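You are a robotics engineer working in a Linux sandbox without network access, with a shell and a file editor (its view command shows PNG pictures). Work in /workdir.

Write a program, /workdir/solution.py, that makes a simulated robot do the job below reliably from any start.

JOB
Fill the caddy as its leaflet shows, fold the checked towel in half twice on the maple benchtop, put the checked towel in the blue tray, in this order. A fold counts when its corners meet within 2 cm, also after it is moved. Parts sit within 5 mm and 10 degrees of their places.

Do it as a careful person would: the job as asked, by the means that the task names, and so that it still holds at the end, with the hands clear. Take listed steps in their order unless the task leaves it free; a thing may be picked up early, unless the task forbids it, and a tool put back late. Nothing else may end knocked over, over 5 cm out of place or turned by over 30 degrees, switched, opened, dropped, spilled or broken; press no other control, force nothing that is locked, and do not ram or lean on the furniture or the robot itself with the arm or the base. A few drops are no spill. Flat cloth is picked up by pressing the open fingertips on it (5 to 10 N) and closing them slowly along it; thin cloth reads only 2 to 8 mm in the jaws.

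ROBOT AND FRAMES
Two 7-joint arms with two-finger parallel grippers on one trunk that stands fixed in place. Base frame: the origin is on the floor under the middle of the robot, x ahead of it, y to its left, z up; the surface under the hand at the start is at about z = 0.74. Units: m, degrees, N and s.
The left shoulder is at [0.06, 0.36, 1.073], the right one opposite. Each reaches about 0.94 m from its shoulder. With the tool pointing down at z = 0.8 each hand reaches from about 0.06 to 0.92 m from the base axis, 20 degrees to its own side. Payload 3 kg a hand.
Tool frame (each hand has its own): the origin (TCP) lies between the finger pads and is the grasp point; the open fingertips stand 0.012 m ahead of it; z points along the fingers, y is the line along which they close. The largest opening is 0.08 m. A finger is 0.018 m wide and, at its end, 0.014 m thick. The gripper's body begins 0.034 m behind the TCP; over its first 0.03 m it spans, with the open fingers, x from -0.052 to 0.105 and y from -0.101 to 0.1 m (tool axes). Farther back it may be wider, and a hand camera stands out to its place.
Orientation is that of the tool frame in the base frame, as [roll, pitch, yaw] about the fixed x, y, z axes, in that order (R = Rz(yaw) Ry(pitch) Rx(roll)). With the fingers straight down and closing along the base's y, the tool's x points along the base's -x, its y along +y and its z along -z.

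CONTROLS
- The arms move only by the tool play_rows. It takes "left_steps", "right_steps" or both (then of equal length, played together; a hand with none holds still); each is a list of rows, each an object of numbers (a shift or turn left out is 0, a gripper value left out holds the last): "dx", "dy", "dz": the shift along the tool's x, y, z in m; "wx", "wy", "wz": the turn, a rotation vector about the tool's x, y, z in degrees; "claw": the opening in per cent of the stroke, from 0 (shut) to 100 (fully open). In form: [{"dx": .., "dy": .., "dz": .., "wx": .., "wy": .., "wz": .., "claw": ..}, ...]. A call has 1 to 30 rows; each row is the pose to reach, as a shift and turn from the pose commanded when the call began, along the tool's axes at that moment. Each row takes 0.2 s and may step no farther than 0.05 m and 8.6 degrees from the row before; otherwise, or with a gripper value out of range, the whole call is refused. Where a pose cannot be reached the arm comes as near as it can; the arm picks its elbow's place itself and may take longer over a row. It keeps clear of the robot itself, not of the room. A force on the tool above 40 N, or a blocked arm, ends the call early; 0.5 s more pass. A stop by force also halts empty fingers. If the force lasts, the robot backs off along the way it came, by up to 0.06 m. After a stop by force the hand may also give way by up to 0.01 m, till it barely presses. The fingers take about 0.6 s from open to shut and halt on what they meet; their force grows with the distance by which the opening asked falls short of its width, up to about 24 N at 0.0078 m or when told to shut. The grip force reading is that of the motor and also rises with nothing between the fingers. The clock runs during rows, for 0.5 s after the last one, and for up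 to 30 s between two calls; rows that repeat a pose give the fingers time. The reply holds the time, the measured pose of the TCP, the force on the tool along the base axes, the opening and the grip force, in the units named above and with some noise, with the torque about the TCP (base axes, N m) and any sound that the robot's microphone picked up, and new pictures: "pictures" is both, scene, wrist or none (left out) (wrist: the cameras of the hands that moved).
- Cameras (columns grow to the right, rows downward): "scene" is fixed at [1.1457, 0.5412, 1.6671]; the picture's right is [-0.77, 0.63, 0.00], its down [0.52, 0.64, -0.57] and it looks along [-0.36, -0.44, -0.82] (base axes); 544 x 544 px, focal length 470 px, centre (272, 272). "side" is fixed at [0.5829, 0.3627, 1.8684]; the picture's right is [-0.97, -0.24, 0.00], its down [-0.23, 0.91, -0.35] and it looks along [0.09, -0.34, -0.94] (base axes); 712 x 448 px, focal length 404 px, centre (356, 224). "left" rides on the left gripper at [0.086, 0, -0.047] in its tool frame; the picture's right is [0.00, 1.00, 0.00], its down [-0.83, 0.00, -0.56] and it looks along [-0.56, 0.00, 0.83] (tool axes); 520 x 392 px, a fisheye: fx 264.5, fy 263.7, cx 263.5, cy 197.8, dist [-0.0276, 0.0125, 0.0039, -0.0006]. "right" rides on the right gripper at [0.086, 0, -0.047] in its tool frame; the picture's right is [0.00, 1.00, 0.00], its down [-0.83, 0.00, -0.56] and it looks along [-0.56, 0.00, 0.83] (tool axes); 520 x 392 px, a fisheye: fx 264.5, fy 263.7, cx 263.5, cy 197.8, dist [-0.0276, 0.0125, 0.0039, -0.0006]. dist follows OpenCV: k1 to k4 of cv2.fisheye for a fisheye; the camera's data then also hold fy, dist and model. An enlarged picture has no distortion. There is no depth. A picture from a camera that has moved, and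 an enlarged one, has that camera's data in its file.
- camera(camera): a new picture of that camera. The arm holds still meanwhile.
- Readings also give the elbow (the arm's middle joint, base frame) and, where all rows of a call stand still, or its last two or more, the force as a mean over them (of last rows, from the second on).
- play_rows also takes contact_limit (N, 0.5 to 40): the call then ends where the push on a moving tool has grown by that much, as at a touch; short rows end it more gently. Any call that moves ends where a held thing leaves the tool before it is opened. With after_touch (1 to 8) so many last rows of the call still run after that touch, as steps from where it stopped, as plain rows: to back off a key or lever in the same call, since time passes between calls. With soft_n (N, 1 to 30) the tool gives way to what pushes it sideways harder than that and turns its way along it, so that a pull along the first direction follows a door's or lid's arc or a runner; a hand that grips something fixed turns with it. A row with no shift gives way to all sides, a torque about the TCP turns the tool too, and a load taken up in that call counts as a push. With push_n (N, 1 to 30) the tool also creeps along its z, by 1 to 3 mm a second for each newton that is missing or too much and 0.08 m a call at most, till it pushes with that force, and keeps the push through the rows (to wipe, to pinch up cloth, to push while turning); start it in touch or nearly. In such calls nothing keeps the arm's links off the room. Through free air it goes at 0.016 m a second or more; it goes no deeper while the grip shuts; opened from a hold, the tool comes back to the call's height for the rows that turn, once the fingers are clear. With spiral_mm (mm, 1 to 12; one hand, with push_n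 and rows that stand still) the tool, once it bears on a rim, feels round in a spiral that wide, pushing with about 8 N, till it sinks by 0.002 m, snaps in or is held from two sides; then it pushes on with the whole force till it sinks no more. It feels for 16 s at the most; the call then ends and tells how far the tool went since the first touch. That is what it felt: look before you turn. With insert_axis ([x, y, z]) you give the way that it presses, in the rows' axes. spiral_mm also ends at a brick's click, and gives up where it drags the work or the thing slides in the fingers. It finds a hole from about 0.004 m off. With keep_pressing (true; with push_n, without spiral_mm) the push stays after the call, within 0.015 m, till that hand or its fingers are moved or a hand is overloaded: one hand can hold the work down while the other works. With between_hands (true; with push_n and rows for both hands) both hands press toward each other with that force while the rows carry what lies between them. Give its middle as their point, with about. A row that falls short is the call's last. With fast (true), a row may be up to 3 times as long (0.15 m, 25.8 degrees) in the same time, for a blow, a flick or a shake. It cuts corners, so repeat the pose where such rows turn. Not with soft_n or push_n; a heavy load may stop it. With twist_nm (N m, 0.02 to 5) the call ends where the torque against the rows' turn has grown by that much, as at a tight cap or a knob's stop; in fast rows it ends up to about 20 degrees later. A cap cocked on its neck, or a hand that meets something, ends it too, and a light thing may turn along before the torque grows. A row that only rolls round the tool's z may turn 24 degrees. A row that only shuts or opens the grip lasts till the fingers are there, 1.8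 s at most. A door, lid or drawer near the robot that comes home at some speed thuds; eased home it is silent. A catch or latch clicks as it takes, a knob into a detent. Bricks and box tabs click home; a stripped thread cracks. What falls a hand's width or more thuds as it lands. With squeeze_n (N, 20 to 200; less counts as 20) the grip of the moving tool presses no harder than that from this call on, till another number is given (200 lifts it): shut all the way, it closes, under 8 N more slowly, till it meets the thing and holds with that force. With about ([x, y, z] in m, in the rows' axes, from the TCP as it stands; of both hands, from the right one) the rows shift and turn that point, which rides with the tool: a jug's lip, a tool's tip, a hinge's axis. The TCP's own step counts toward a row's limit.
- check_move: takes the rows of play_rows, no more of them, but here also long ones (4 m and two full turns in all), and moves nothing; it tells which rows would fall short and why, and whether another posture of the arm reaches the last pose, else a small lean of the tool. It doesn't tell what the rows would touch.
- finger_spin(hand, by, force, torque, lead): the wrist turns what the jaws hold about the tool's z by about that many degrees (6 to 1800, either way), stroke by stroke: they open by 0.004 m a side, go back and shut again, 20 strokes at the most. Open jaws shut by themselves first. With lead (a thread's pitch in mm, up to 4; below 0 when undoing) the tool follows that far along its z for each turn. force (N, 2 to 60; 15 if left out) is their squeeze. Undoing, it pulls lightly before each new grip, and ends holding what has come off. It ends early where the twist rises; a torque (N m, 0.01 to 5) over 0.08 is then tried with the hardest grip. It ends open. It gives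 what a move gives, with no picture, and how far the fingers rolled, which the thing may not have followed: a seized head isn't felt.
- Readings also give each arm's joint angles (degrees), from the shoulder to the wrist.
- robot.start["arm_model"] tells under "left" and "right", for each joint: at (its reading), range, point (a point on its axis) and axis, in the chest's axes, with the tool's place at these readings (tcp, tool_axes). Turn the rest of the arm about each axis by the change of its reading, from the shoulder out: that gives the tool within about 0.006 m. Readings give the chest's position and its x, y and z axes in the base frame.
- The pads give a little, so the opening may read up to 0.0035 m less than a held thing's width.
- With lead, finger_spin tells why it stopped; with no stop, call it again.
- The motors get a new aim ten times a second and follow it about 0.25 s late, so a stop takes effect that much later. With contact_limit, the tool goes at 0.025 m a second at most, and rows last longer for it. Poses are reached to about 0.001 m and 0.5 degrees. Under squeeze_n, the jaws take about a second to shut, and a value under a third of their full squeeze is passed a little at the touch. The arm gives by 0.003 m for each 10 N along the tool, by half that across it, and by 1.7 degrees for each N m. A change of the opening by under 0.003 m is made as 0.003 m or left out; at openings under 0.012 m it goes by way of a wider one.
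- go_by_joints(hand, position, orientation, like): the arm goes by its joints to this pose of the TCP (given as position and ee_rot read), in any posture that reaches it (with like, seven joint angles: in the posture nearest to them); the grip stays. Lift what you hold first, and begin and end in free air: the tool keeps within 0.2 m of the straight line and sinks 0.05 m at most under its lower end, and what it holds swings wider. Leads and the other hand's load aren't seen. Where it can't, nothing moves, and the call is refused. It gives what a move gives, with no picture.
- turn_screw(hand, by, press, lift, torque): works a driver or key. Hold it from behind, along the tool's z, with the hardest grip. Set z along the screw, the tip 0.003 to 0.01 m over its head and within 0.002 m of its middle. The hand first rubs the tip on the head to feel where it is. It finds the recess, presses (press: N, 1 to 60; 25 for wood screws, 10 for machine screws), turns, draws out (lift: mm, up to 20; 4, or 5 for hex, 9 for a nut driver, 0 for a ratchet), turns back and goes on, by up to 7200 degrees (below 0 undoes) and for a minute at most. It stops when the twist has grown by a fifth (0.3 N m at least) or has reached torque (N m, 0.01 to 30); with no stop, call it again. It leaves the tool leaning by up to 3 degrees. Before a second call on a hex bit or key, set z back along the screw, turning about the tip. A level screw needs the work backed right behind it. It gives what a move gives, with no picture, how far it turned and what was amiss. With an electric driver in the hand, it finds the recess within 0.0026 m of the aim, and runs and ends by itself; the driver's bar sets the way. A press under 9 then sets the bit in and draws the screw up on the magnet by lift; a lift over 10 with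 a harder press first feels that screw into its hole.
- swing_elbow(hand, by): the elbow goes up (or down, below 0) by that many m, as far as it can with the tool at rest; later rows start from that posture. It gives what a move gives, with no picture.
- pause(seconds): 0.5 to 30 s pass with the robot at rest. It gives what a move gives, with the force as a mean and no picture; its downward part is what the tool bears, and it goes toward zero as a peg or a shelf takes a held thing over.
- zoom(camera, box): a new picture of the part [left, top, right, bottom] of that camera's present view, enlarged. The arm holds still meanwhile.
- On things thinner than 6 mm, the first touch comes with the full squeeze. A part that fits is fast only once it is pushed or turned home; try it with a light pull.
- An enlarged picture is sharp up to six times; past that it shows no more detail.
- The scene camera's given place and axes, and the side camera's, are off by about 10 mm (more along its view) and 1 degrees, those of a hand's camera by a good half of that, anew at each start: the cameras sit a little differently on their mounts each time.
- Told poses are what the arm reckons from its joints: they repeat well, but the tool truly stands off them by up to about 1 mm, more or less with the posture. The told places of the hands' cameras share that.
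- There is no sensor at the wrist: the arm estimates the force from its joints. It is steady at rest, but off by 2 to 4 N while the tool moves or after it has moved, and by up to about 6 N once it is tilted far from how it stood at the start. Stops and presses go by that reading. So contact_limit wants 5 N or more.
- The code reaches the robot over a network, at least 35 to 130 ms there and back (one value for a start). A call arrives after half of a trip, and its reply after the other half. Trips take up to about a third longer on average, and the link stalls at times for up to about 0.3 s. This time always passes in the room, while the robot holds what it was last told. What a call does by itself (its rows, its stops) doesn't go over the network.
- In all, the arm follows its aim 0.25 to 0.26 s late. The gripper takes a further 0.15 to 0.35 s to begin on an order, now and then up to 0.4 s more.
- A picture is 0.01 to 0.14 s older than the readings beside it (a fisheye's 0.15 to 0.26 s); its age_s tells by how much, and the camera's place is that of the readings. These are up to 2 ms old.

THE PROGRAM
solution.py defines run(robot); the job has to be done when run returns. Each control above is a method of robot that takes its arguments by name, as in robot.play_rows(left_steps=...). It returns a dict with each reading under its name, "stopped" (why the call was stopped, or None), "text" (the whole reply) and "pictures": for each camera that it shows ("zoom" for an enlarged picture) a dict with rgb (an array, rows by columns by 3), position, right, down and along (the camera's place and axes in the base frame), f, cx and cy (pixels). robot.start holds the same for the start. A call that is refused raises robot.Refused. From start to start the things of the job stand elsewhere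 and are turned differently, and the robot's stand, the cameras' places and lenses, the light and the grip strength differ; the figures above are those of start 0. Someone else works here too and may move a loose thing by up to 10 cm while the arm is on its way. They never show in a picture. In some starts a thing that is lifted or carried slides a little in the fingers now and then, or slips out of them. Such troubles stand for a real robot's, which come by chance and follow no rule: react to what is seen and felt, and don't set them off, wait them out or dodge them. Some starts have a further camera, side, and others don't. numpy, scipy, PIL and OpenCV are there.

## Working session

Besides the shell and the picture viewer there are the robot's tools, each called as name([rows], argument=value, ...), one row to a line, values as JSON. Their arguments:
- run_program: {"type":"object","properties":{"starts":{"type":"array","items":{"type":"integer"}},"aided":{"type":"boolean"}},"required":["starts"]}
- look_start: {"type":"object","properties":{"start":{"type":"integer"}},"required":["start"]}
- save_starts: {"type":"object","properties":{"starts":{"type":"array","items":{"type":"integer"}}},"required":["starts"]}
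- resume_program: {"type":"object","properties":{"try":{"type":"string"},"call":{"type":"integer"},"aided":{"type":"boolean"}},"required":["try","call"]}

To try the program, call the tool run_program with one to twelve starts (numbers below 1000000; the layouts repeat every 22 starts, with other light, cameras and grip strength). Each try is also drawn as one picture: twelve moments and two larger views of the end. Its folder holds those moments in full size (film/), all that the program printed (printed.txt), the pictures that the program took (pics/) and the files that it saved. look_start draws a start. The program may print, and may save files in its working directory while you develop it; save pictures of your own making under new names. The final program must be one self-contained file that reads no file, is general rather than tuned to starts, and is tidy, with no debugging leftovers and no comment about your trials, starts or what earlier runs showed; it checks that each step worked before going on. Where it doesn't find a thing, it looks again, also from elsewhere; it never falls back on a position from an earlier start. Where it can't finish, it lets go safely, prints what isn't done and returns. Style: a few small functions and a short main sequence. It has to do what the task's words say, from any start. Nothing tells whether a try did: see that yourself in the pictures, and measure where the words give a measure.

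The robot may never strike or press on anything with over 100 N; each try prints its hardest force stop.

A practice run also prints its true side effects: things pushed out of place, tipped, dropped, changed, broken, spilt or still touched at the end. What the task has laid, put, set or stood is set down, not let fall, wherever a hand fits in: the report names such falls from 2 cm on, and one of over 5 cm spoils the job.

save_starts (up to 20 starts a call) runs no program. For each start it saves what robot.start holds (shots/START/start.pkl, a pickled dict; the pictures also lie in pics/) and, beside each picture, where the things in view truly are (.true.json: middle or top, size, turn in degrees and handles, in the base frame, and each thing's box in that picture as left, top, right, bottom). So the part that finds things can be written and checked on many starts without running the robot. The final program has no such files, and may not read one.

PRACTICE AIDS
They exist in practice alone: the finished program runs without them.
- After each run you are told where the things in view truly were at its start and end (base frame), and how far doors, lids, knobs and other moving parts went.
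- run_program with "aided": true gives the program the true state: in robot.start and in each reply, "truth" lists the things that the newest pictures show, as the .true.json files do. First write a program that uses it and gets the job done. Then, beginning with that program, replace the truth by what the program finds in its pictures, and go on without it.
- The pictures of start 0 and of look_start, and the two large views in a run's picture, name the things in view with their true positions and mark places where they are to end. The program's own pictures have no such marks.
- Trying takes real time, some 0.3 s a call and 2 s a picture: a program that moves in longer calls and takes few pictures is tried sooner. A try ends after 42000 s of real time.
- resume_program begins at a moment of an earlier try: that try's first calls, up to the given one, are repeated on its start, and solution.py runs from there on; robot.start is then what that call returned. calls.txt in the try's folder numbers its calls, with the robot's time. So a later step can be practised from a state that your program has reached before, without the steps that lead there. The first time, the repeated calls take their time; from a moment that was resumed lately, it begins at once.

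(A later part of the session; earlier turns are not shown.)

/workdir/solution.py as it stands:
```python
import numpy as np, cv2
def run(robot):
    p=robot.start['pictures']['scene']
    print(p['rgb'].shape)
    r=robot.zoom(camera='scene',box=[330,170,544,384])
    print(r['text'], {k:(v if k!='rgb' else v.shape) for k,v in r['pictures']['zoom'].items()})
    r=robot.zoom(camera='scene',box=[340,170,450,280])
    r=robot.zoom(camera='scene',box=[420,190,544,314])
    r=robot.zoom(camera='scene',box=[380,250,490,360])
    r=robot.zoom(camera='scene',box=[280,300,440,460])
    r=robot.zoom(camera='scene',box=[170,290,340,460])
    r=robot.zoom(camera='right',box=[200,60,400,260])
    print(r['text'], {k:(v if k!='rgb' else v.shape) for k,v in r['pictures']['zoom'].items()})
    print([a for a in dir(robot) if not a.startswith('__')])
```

```bash
cd /workdir; ls runs/003_start7 runs/003_start7/pics; cat runs/003_start7/calls.txt; python3 -c "
import cv2,numpy as np,glob
fs=sorted(glob.glob('runs/003_start7/pics/*zoom*.png'))
print(fs)
ims=[cv2.resize(cv2.imread(f),(700,700)) for f in fs[:6]]
cv2.imwrite('view/z.png',np.vstack([np.hstack(ims[:3]),np.hstack(ims[3:6])]))
"
```

```text
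runs/003_start7:
calls.txt
film
film.png
pics
printed.txt
solution.py

runs/003_start7/pics:
000_left.json
000_left.png
000_right.json
000_right.png
000_scene.json
000_scene.png
000_side.json
000_side.png
001_zoom.json
001_zoom.png
002_zoom.json
002_zoom.png
003_zoom.json
003_zoom.png
004_zoom.json
004_zoom.png
005_zoom.json
005_zoom.png
006_zoom.json
006_zoom.png
007_zoom.json
007_zoom.png
1 0.1 s zoom
2 0.2 s zoom
3 0.3 s zoom
4 0.5 s zoom
5 0.6 s zoom
6 0.7 s zoom
7 0.8 s zoom
['runs/003_start7/pics/001_zoom.png', 'runs/003_start7/pics/002_zoom.png', 'runs/003_start7/pics/003_zoom.png', 'runs/003_start7/pics/004_zoom.png', 'runs/003_start7/pics/005_zoom.png', 'runs/003_start7/pics/006_zoom.png', 'runs/003_start7/pics/007_zoom.png']
```

View /workdir/view/z.png

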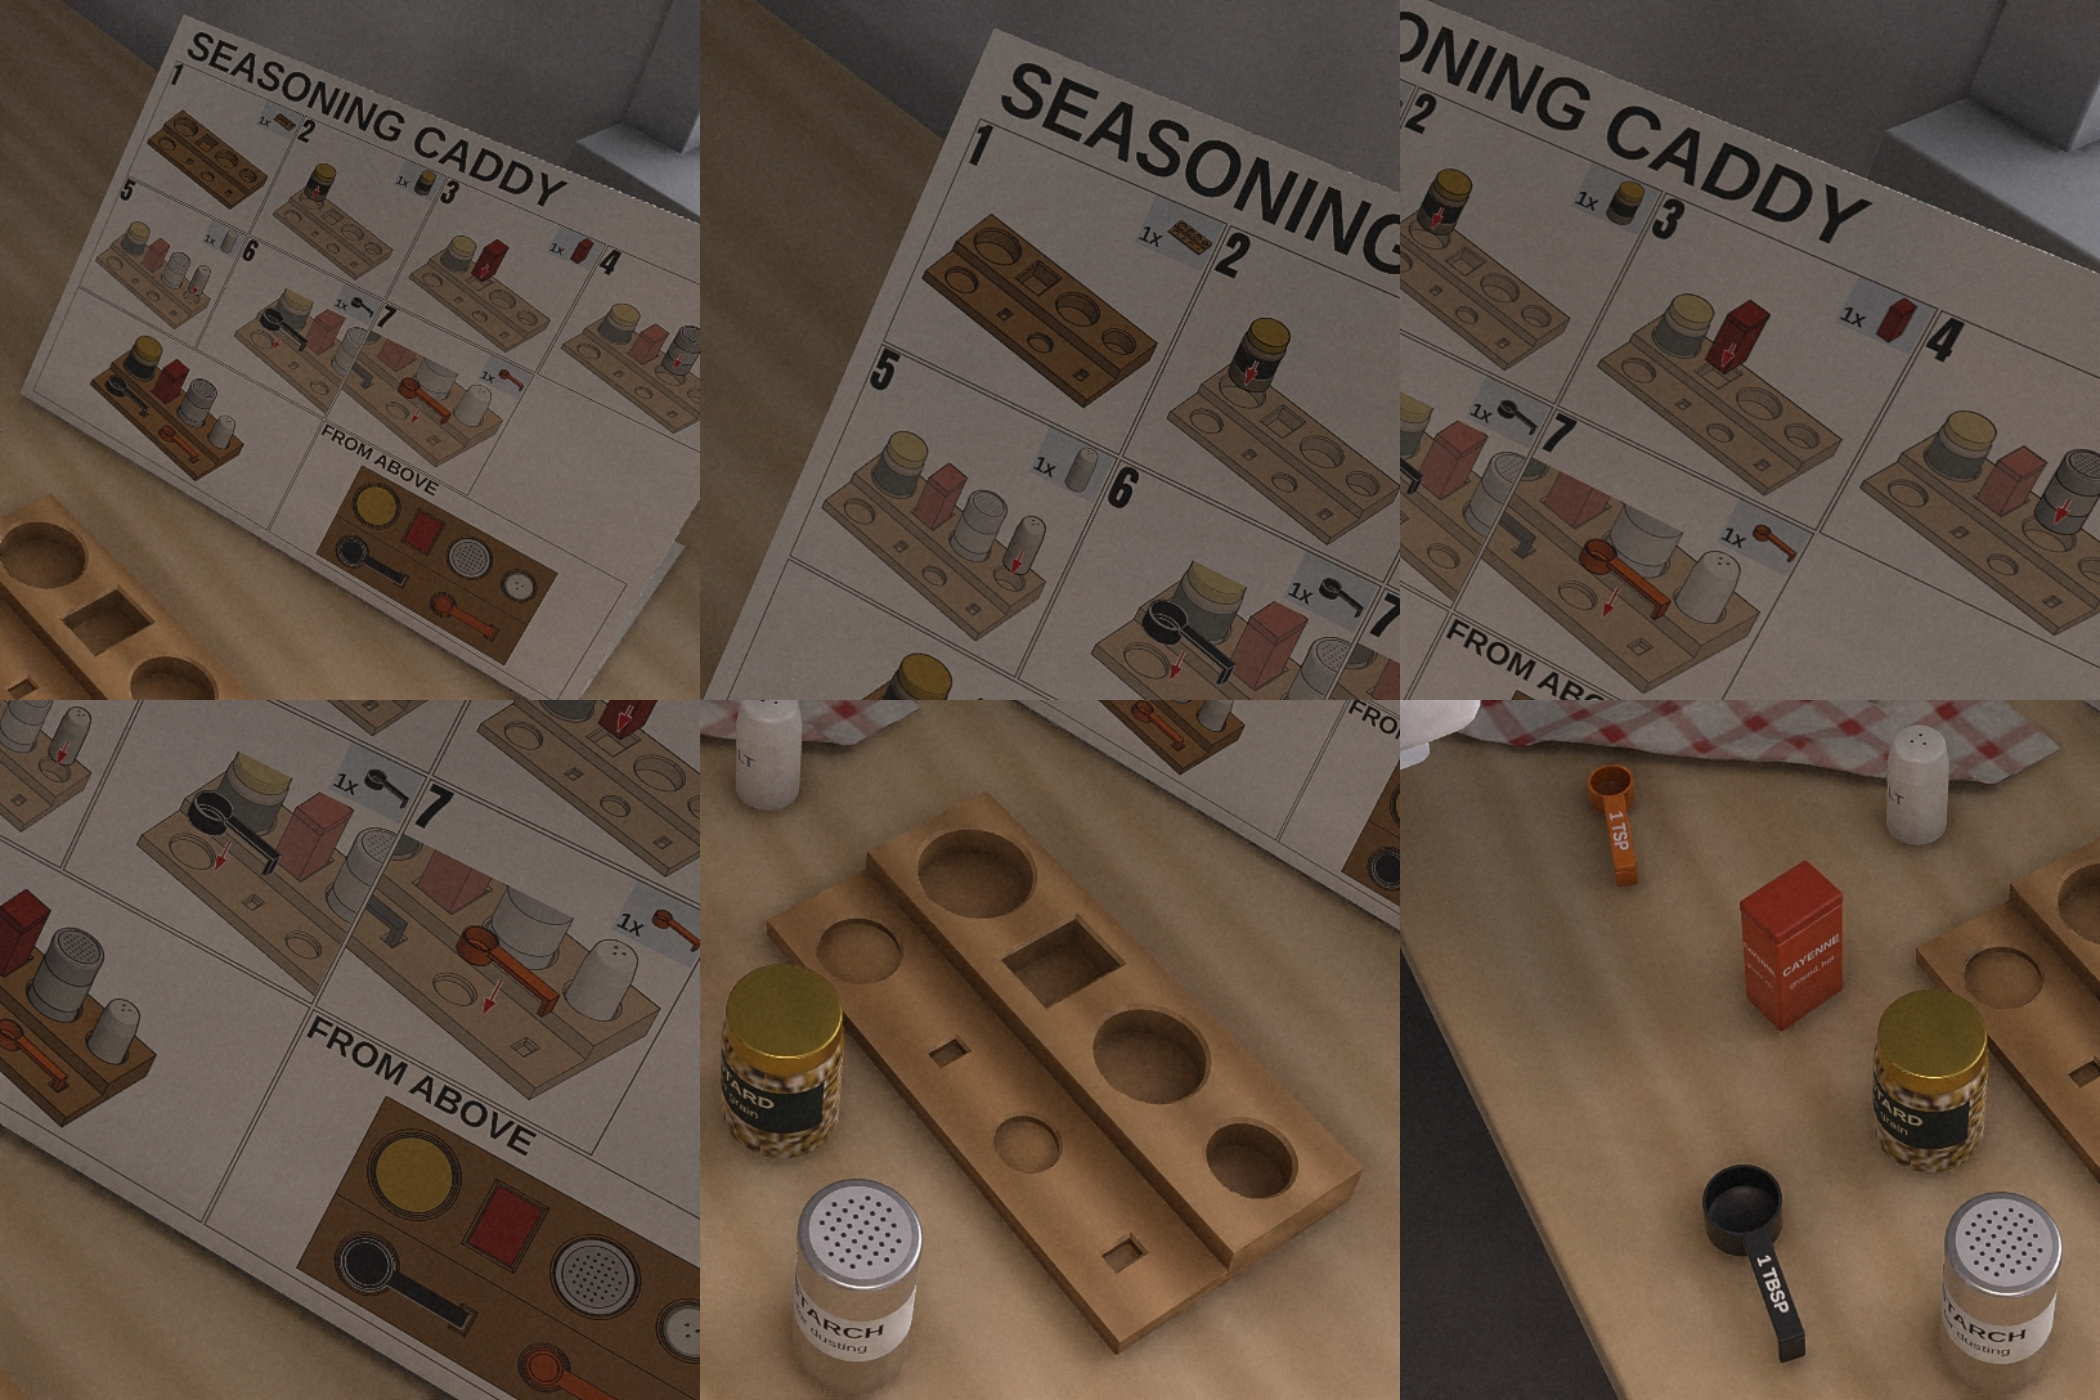

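```bash
cd /workdir; mkdir -p dev; cat > dev/kin.py <<'E'
import numpy as np, pickle
from scipy.spatial.transform import Rotation as Rot
from scipy.optimize import least_squares
S=pickle.load(open('/workdir/shots/0/start.pkl','rb'))
def fk(h,q,links=False):
    m=S['arm_model'][h]; R=np.eye(3); t=np.zeros(3); pts=[]
    for a,p,q0,qi in zip(m['axis'],m['point'],m['at'],q):
        pts.append(R@p+t+S['chest position'])
        Ri=Rot.from_rotvec(np.array(a)/np.linalg.norm(a)*np.radians(qi-q0)).as_matrix()
        t=t+R@(np.array(p)-Ri@p); R=R@Ri
    out=R@m['tcp']+t+S['chest position'], R@np.array(m['tool_axes']).T
    return out+(pts,) if links else out
def tool(yaw=0,tilt=0):
    return Rot.from_euler('ZY',[yaw,180-tilt],degrees=True).as_matrix()
def ik(h,p,R,q0=None):
    m=S['arm_model'][h]; lo,hi=np.array(m['range']).T
    q0=np.array(m['at'] if q0 is None else q0,float)
    def res(q):
        P,Q=fk(h,q); return np.r_[(P-p)*1000,Rot.from_matrix(Q@R.T).as_rotvec()*300,(q-q0)*0.002]
    s=least_squares(res,q0,bounds=(lo,hi)); return s.x,np.linalg.norm(s.fun[:6])
if __name__=='__main__':
    print(tool(0,30).round(2))
    for tilt in (0,10,15,20,25,30,35,40):
        row=[]
        for z in (0.752,0.82,0.92):
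          for y in (-0.36,-0.2,-0.1,0):
            lo,hi=0.6,1.1
            for _ in range(8):
                x=(lo+hi)/2; q,e=ik('right',np.array([x,y,z]),tool(0,tilt))
                if e<1 and q[3]>35: lo=x
                else: hi=x
            row.append(round(lo,3))
        print(tilt,row)
E
python3 dev/kin.py
cat > dev/base.py <<'E'
import numpy as np, cv2, pickle, time
from scipy.spatial.transform import Rotation as Rot, Slerp
def tool(yaw=0,tilt=0,spin=0):
    return Rot.from_euler('ZYZ',[yaw,180-tilt,spin],degrees=True)
class Bot:
    def __init__(s,robot): s.robot=robot; s.r=robot.start; s.log=[]
    def pose(s,h): return np.array(s.r[h+'_position']),Rot.from_euler('xyz',s.r[h+'_ee_rot'],degrees=True)
    def call(s,name,**k):
        r=getattr(s.robot,name)(**k)
        if 'left_position' in r: s.r=r
        if r.get('stopped'): print('STOPPED',r['stopped'])
        return r
    def rows(s,h,path):
        p0,R0=s.pose(h); out=[]
        for p,R,c in path:
            d=R0.inv().apply(p-p0); w=(R0.inv()*R).as_rotvec(degrees=True)
            row=dict(zip(('dx','dy','dz','wx','wy','wz'),map(float,np.r_[d,w])))
            if c is not None: row['claw']=float(c/0.08*100)
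            out.append(row)
        return out
    def play(s,paths,**k):
        n=len(next(iter(paths.values())))
        for i in range(0,n,20):
            r=s.call('play_rows',**{h+'_steps':s.rows(h,p[i:i+20]) for h,p in paths.items()},**k)
            if r['stopped']: break
        return r
    def move(s,step=0.04,claw=None,hold=0,k={},**goals):
        n=1
        for h,(p,R) in goals.items():
            p0,R0=s.pose(h); R=R0 if R is None else R
            n=max(n,int(np.ceil(max(np.linalg.norm(np.array(p)-p0)/step,np.degrees((R0.inv()*R).magnitude())/7.5))))
        paths={}
        for h,(p,R) in goals.items():
            p0,R0=s.pose(h); R=R0 if R is None else R; w=(R0.inv()*R).as_rotvec()
            paths[h]=[(p0+(np.array(p)-p0)*t,R0*Rot.from_rotvec(w*t),claw) for t in list(np.arange(1,n+1)/n)+[1]*hold]
        return s.play(paths,**k)
    def show(s,tag,*hs):
        for h in hs: print(tag,'t',s.r['t'],h,s.r[h+'_position'],s.r[h+'_ee_rot'],'F',s.r[h+'_contact_force'],'w',s.r[h+'_gripper_width'],s.r[h+'_grip_force'],'q',s.r[h+'_joint angles'])
    def towel(s,tag='',cam='scene',box=None):
        r=s.call('zoom',camera=cam,box=box) if box else s.call('camera',camera=cam)
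        tr=r.get('truth') or []
        tr=tr['things'] if isinstance(tr,dict) else tr
        for t in tr:
            if 'own_corners' in t:
                print(tag,'towel',t['own_corners'],t['lies_open'],t['top_z'],{k:v for k,v in t.items() if k not in('own_corners','lies_open','top_z','name','box','corners','centre')}); return np.array(t['own_corners'])
E
cat > dev/e1.py <<'E'
def run(robot):
    b=Bot(robot); t0=time.time()
    b.move(left=([0.72,0.08,1.02],tool(0,-20)),right=([0.72,-0.32,1.0],tool(0,-10)))
    b.show('a','left','right')
    b.call('camera',camera='left'); b.call('camera',camera='right')
    b.call('zoom',camera='left',box=[100,30,420,350])
    b.call('zoom',camera='right',box=[140,80,380,320])
    b.move(left=([0.6,0.35,1.02],tool(0,0)),right=([0.80,-0.34,0.92],tool(0,-10)))
    b.show('b','left','right')
    b.call('zoom',camera='right',box=[60,0,450,390])
    b.towel('t','scene',[160,230,380,450])
    b.towel('t','side',[235,175,395,335])
    b.call('zoom',camera='scene',box=[150,20,300,170])
    print(time.time()-t0)
E
cat dev/base.py dev/e1.py > solution.py
```

```text
[[-0.87  0.    0.5 ]
 [ 0.    1.    0.  ]
 [-0.5   0.   -0.87]]
0 [0.856, 0.838, 0.811, 0.77, 0.864, 0.846, 0.821, 0.778, 0.862, 0.846, 0.819, 0.778]
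10 [0.887, 0.871, 0.842, 0.801, 0.897, 0.879, 0.854, 0.811, 0.899, 0.881, 0.856, 0.813]
15 [0.901, 0.885, 0.858, 0.815, 0.911, 0.895, 0.868, 0.827, 0.914, 0.899, 0.871, 0.83]
20 [0.913, 0.897, 0.87, 0.827, 0.924, 0.909, 0.881, 0.84, 0.93, 0.914, 0.887, 0.846]
25 [0.922, 0.907, 0.879, 0.838, 0.936, 0.92, 0.893, 0.852, 0.944, 0.928, 0.901, 0.86]
30 [0.932, 0.916, 0.889, 0.848, 0.946, 0.93, 0.905, 0.864, 0.955, 0.94, 0.914, 0.871]
35 [0.938, 0.922, 0.897, 0.854, 0.955, 0.94, 0.913, 0.871, 0.967, 0.952, 0.924, 0.883]
40 [0.942, 0.928, 0.901, 0.86, 0.961, 0.946, 0.92, 0.879, 0.975, 0.959, 0.934, 0.893]
```

run_program(starts=[0], aided=true)

```text
start 0: the program ran to its end; ended at 6 s after 10 calls; force stops 0; side effects: none; picture: runs/004_start0/film.png
truly, at the start (base frame, m): seasoning caddy middle [0.854, -0.351, 0.753], turned -96.0 degrees; wholegrain mustard pot middle [0.711, -0.284, 0.778], turned -96.0 degrees; cayenne tin middle [0.701, -0.11, 0.779], turned -48.0 degrees; cornstarch shaker middle [0.715, -0.362, 0.783], turned -67.0 degrees; small salt shaker middle [0.79, -0.112, 0.774], turned -52.0 degrees; tablespoon scoop middle [0.592, -0.322, 0.75], turned -74.0 degrees; teaspoon scoop middle [0.576, -0.168, 0.748], turned -74.0 degrees; checked towel middle [0.767, 0.066, 0.745], its own corners [[0.588, 0.21, 0.744], [0.809, 0.107, 0.763], [0.916, -0.11, 0.741], [0.9, 0.207, 0.741]], 65% lying open; maple benchtop top [0.93, 0.0, 0.74], turned -90.0 degrees; linen tray top [0.786, 0.396, 0.744], turned -85.0 degrees; blue tray middle [0.786, 0.396, 0.75], turned -85.0 degrees
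truly, at the end (base frame, m): seasoning caddy middle [0.854, -0.351, 0.753], turned -96.0 degrees; wholegrain mustard pot middle [0.711, -0.284, 0.778], turned -96.0 degrees; cayenne tin middle [0.701, -0.11, 0.779], turned -48.0 degrees; cornstarch shaker middle [0.715, -0.362, 0.783], turned -67.0 degrees; small salt shaker middle [0.79, -0.112, 0.774], turned -52.0 degrees; tablespoon scoop middle [0.592, -0.322, 0.75], turned -74.0 degrees; teaspoon scoop middle [0.576, -0.168, 0.748], turned -74.0 degrees; checked towel middle [0.767, 0.066, 0.745], its own corners [[0.588, 0.21, 0.744], [0.809, 0.107, 0.763], [0.916, -0.11, 0.741], [0.9, 0.207, 0.741]], 65% lying open; maple benchtop top [0.93, 0.0, 0.74], turned -90.0 degrees; linen tray top [0.786, 0.396, 0.744], turned -85.0 degrees; blue tray middle [0.786, 0.396, 0.75], turned -85.0 degrees; seasoning leaflet middle [1.156, -0.165, 0.873], turned -93.0 degrees
a t 2.5 left [0.7201, 0.0795, 1.0198] [-179.9, -19.8, 179.8] F [-0.6, 0.8, -1.2] w 0.0799 0.1 q [18.7, 58.8, 6.0, 32.3, 2.5, 107.3, 22.9]
a t 2.5 right [0.7202, -0.3203, 1.0] [180.0, -9.8, 179.9] F [-1.9, 0.5, -1.0] w 0.0799 0.0 q [3.0, 29.4, 0.3, 85.8, 0.5, 74.6, 3.3]
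b t 5.9 left [0.5985, 0.3501, 1.0207] [-180.0, -0.2, -179.9] F [1.6, 0.0, -0.2] w 0.0799 0.0 q [3.1, 1.7, -2.0, 124.2, 0.1, 54.2, 1.1]
b t 5.9 right [0.7992, -0.3395, 0.9196] [180.0, -10.1, -180.0] F [-1.4, 1.5, 0.0] w 0.0799 0.0 q [1.6, 52.6, -0.1, 58.5, 0.4, 79.0, 1.5]
t towel [[0.588, 0.21, 0.744], [0.809, 0.107, 0.763], [0.916, -0.11, 0.741], [0.9, 0.207, 0.741]] 0.65 0.763 {}
t towel [[0.588, 0.21, 0.744], [0.809, 0.107, 0.763], [0.916, -0.11, 0.741], [0.9, 0.207, 0.741]] 0.65 0.763 {}
6.3475518226623535
```

```bash
cd /workdir; cat > dev/mont.py <<'E'
import sys,cv2,numpy as np,glob
# usage: mont.py out cols size files...
out,cols,size=sys.argv[1],int(sys.argv[2]),int(sys.argv[3]); fs=sys.argv[4:]
ims=[]
for f in fs:
    im=cv2.imread(f); s=size/max(im.shape[:2]); im=cv2.resize(im,None,fx=s,fy=s,interpolation=cv2.INTER_AREA if s<1 else cv2.INTER_CUBIC)
    cv2.putText(im,f.split('/')[-1][:-4],(4,16),0,0.5,(0,255,255),1); ims.append(im)
H=max(i.shape[0] for i in ims)
ims=[cv2.copyMakeBorder(i,0,H-i.shape[0],0,size-i.shape[1],0) for i in ims]
while len(ims)%cols: ims.append(np.zeros_like(ims[0]))
cv2.imwrite(out,np.vstack([np.hstack(ims[i:i+cols]) for i in range(0,len(ims),cols)]))
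E
ls runs/004_start0/pics/*.png; python3 dev/mont.py view/z.png 3 600 runs/004_start0/pics/00[1-9]*zoom.png
```

```text
runs/004_start0/pics/000_left.png
runs/004_start0/pics/000_right.png
runs/004_start0/pics/000_scene.png
runs/004_start0/pics/000_side.png
runs/004_start0/pics/002_left.png
runs/004_start0/pics/003_right.png
runs/004_start0/pics/004_zoom.png
runs/004_start0/pics/005_zoom.png
runs/004_start0/pics/008_zoom.png
runs/004_start0/pics/009_zoom.png
runs/004_start0/pics/010_zoom.png
runs/004_start0/pics/011_zoom.png
```

View /workdir/view/z.png

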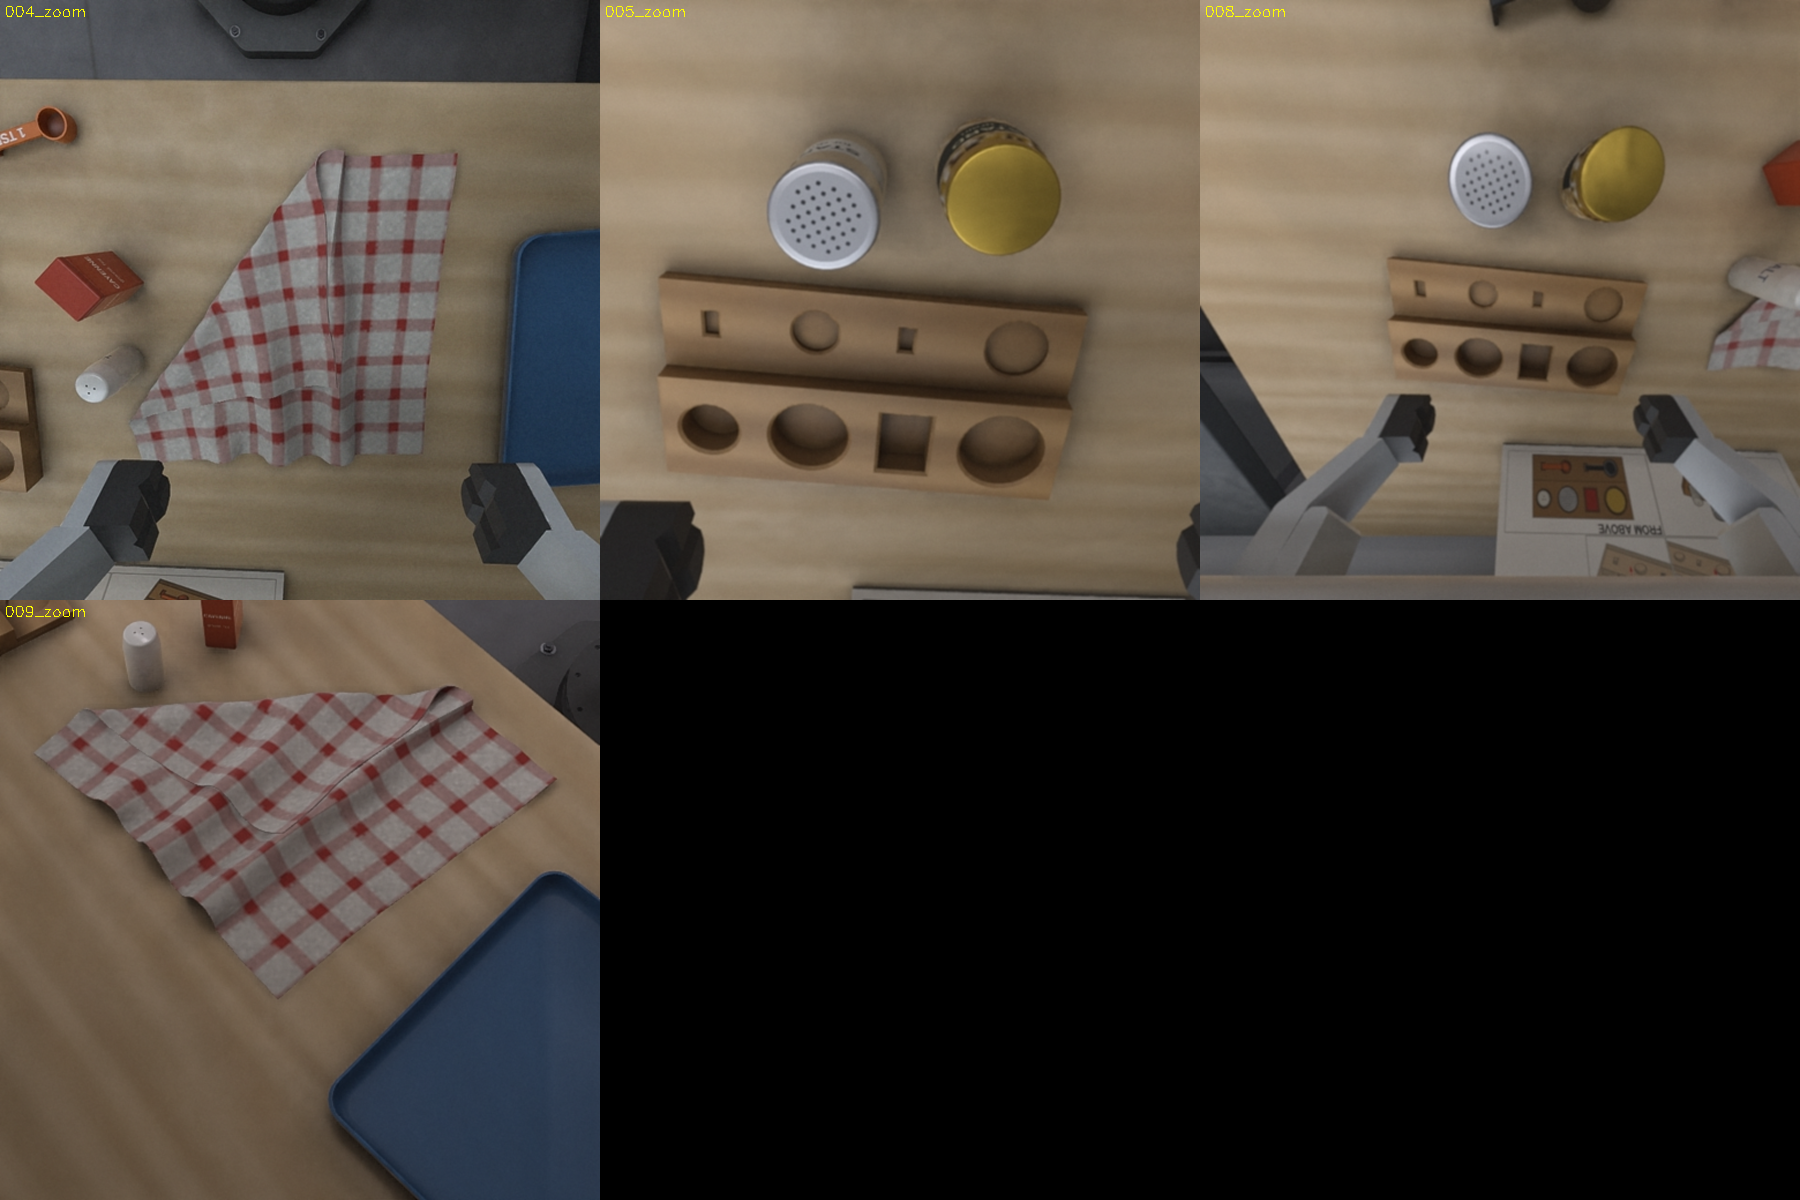

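```bash
cd /workdir; cat > dev/ortho1.py <<'E'
import cv2,numpy as np,json
def load(f):
    p=json.load(open(f+'.json')); p['rgb']=cv2.imread(f+'.png'); return p
def proj(p,X):
    d=X-np.array(p['position']); A=np.array([p['right'],p['down'],p['along']]); c=d@A.T
    return np.stack([p['f']*c[...,0]/c[...,2]+p['cx'],p['f']*c[...,1]/c[...,2]+p['cy']],-1)
p=load('runs/004_start0/pics/005_zoom')
a=np.radians(-96); u=np.array([np.cos(a),np.sin(a),0]); v=np.array([-np.sin(a),np.cos(a),0])
ims=[]
for z in (0.766,0.754):
    U,V=np.meshgrid(np.arange(-150,150,0.2),np.arange(85,-85,-0.2))
    X=np.array([0.854,-0.351,z])+U[...,None]*u/1000+V[...,None]*v/1000
    m=proj(p,X).astype(np.float32)
    im=cv2.remap(p['rgb'],m[...,0],m[...,1],cv2.INTER_CUBIC)
    im=cv2.convertScaleAbs(im,alpha=1.4)
    for x in range(-150,150,10):
        for y in range(-80,85,10):
            cv2.circle(im,((x+150)*5,(85-y)*5),2 if x%50 or y%50 else 4,(255,255,0),-1)
    ims.append(im)
cv2.imwrite('view/z.png',np.vstack(ims))
E
python3 dev/ortho1.py
```

```text
(no output)
```

View /workdir/view/z.png

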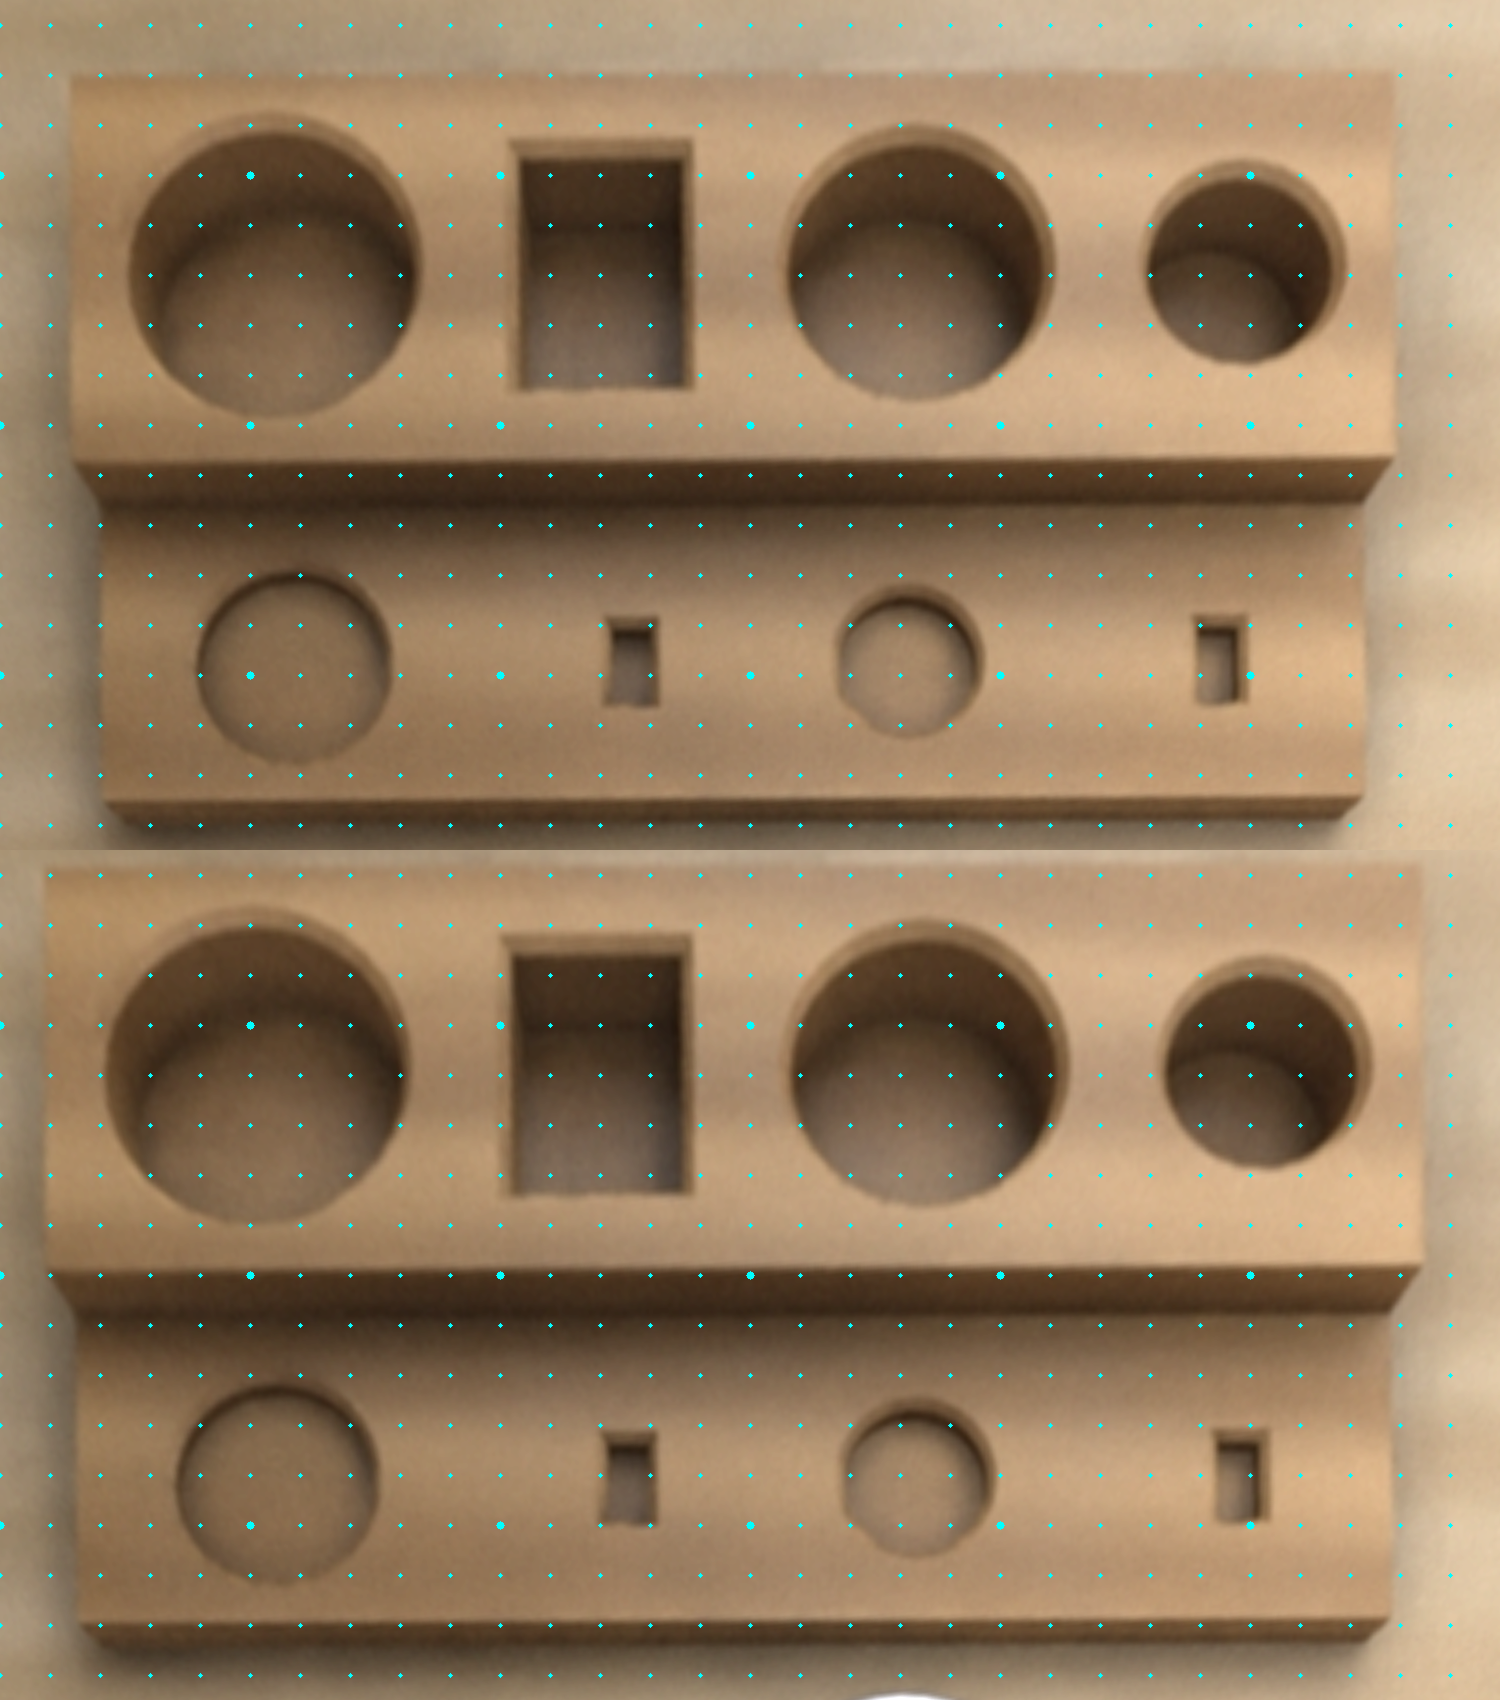

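```bash
cd /workdir; cat > dev/e2.py <<'E'
def run(robot):
    b=Bot(robot); t0=time.time()
    b.move(left=([0.55,0.28,1.10],tool(-90,56)),right=([0.55,-0.12,1.0],tool(0,0)))
    b.show('a','left','right')
    b.call('zoom',camera='left',box=[163,120,363,320])
    b.move(right=([0.55,-0.12,1.0],tool(0,0,-90)),claw=0.04)
    b.show('a','left','right')
    b.call('zoom',camera='left',box=[163,120,363,320])
    b.move(right=([0.55,-0.12,1.0],tool(0,0,-180)),claw=0.04)
    b.show('a','left','right')
    b.call('zoom',camera='left',box=[163,120,363,320])
    b.move(right=([0.55,-0.12,1.0],tool(0,0,-90)),claw=0.04)
    b.move(right=([0.55,-0.12,1.0],tool(0,0,0)),claw=0.04)
    b.move(right=([0.55,-0.12,1.0],tool(0,0,90)),claw=0.08)
    b.show('a','left','right')
    b.call('zoom',camera='left',box=[163,120,363,320])
E
cat dev/base.py dev/e2.py > solution.py
```

```text
(no output)
```

run_program(starts=[0], aided=true)

```text
start 0: the program ran to its end; ended at 19 s after 10 calls; force stops 0; side effects: none; picture: runs/005_start0/film.png
truly, at the start (base frame, m): seasoning caddy middle [0.854, -0.351, 0.753], turned -96.0 degrees; wholegrain mustard pot middle [0.711, -0.284, 0.778], turned -96.0 degrees; cayenne tin middle [0.701, -0.11, 0.779], turned -48.0 degrees; cornstarch shaker middle [0.715, -0.362, 0.783], turned -67.0 degrees; small salt shaker middle [0.79, -0.112, 0.774], turned -52.0 degrees; tablespoon scoop middle [0.592, -0.322, 0.75], turned -74.0 degrees; teaspoon scoop middle [0.576, -0.168, 0.748], turned -74.0 degrees; checked towel middle [0.767, 0.066, 0.745], its own corners [[0.588, 0.21, 0.744], [0.809, 0.107, 0.763], [0.916, -0.11, 0.741], [0.9, 0.207, 0.741]], 65% lying open; maple benchtop top [0.93, 0.0, 0.74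], turned -90.0 degrees; linen tray top [0.786, 0.396, 0.744], turned -85.0 degrees; blue tray middle [0.786, 0.396, 0.75], turned -85.0 degrees
truly, at the end (base frame, m): seasoning caddy middle [0.854, -0.351, 0.753], turned -96.0 degrees; wholegrain mustard pot middle [0.711, -0.284, 0.778], turned -96.0 degrees; cayenne tin middle [0.701, -0.11, 0.779], turned -48.0 degrees; cornstarch shaker middle [0.715, -0.362, 0.783], turned -67.0 degrees; small salt shaker middle [0.79, -0.112, 0.774], turned -52.0 degrees; tablespoon scoop middle [0.592, -0.322, 0.75], turned -74.0 degrees; teaspoon scoop middle [0.576, -0.168, 0.748], turned -74.0 degrees; checked towel middle [0.767, 0.066, 0.745], its own corners [[0.588, 0.21, 0.744], [0.809, 0.107, 0.763], [0.916, -0.11, 0.741], [0.9, 0.207, 0.741]], 65% lying open; maple benchtop top [0.93, 0.0, 0.74], turned -90.0 degrees; linen tray top [0.786, 0.396, 0.744], turned -85.0 degrees; blue tray middle [0.786, 0.396, 0.75], turned -85.0 degrees
a t 3.4 left [0.55, 0.2801, 1.1006] [179.6, 56.1, 89.4] F [-0.7, 1.7, -3.4] w 0.0799 0.1 q [28.1, -6.4, -35.8, 128.4, 53.9, 76.0, -121.0]
a t 3.4 right [0.5499, -0.1194, 1.0003] [-180.0, 0.1, 179.9] F [-0.8, 0.0, -1.0] w 0.0799 0.0 q [14.3, 4.4, 12.0, 124.2, -1.3, 51.5, 27.2]
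a t 6.7 left [0.5502, 0.2803, 1.1002] [179.9, 56.0, 89.9] F [0.0, 1.7, -3.0] w 0.0799 0.0 q [28.0, -6.4, -35.8, 128.5, 53.9, 75.9, -120.8]
a t 6.7 right [0.5503, -0.1201, 1.0] [179.9, -0.1, -89.5] F [0.1, -0.2, 0.3] w 0.0399 0.0 q [11.0, 4.6, 15.3, 124.1, -1.6, 51.6, -63.3]
a t 9.7 left [0.5502, 0.2804, 1.1001] [-180.0, 56.0, 89.9] F [0.1, 1.8, -3.2] w 0.0799 0.0 q [28.0, -6.4, -35.8, 128.5, 53.9, 75.9, -120.8]
a t 9.7 right [0.5501, -0.1204, 0.9995] [179.9, -0.2, 0.0] F [-1.4, 1.1, -1.1] w 0.0399 0.0 q [7.7, 4.5, 18.6, 124.4, -2.1, 51.2, -152.5]
a t 19.2 left [0.55, 0.2802, 1.1002] [179.9, 56.0, 89.9] F [0.5, 2.2, -2.0] w 0.0799 0.1 q [28.0, -6.5, -35.7, 128.5, 53.9, 75.9, -120.8]
a t 19.2 right [0.5503, -0.1199, 0.9998] [-179.9, 0.0, 90.0] F [-1.3, -0.4, -0.4] w 0.0799 0.1 q [17.3, 4.5, 8.9, 124.1, -0.9, 51.6, 116.7]
```

```bash
cd /workdir; cat > dev/ortho2.py <<'E'
import cv2,numpy as np,json,glob
exec(open('dev/ortho1.py').read().split("p=load")[0])
ims=[]
for f in sorted(glob.glob('runs/005_start0/pics/*zoom.png')):
    p=load(f[:-4])
    U,V=np.meshgrid(np.arange(-130,130,1/3),np.arange(180,-30,-1/3))
    X=np.array([0.55,-0.12,1.0])+U[...,None]*np.array([1,0,0])/1000+V[...,None]*np.array([0,0,1])/1000
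    m=proj(p,X).astype(np.float32)
    im=cv2.remap(p['rgb'],m[...,0],m[...,1],cv2.INTER_CUBIC)
    im=cv2.convertScaleAbs(im,alpha=1.5)
    for x in range(-130,130,10):
        for y in range(-30,180,10):
            cv2.circle(im,((x+130)*3,(180-y)*3),1 if x%50 or y%50 else 3,(255,255,0) if x or y else (0,0,255),-1)
    ims.append(im); print(p['position'])
cv2.imwrite('view/z.png',np.vstack([np.hstack(ims[:2]),np.hstack(ims[2:])]))
E
python3 dev/ortho2.py
```

```text
[0.55, 0.3685, 1.0557]
[0.5498, 0.3682, 1.0558]
[0.5497, 0.3682, 1.0559]
[0.5496, 0.3681, 1.0559]
```

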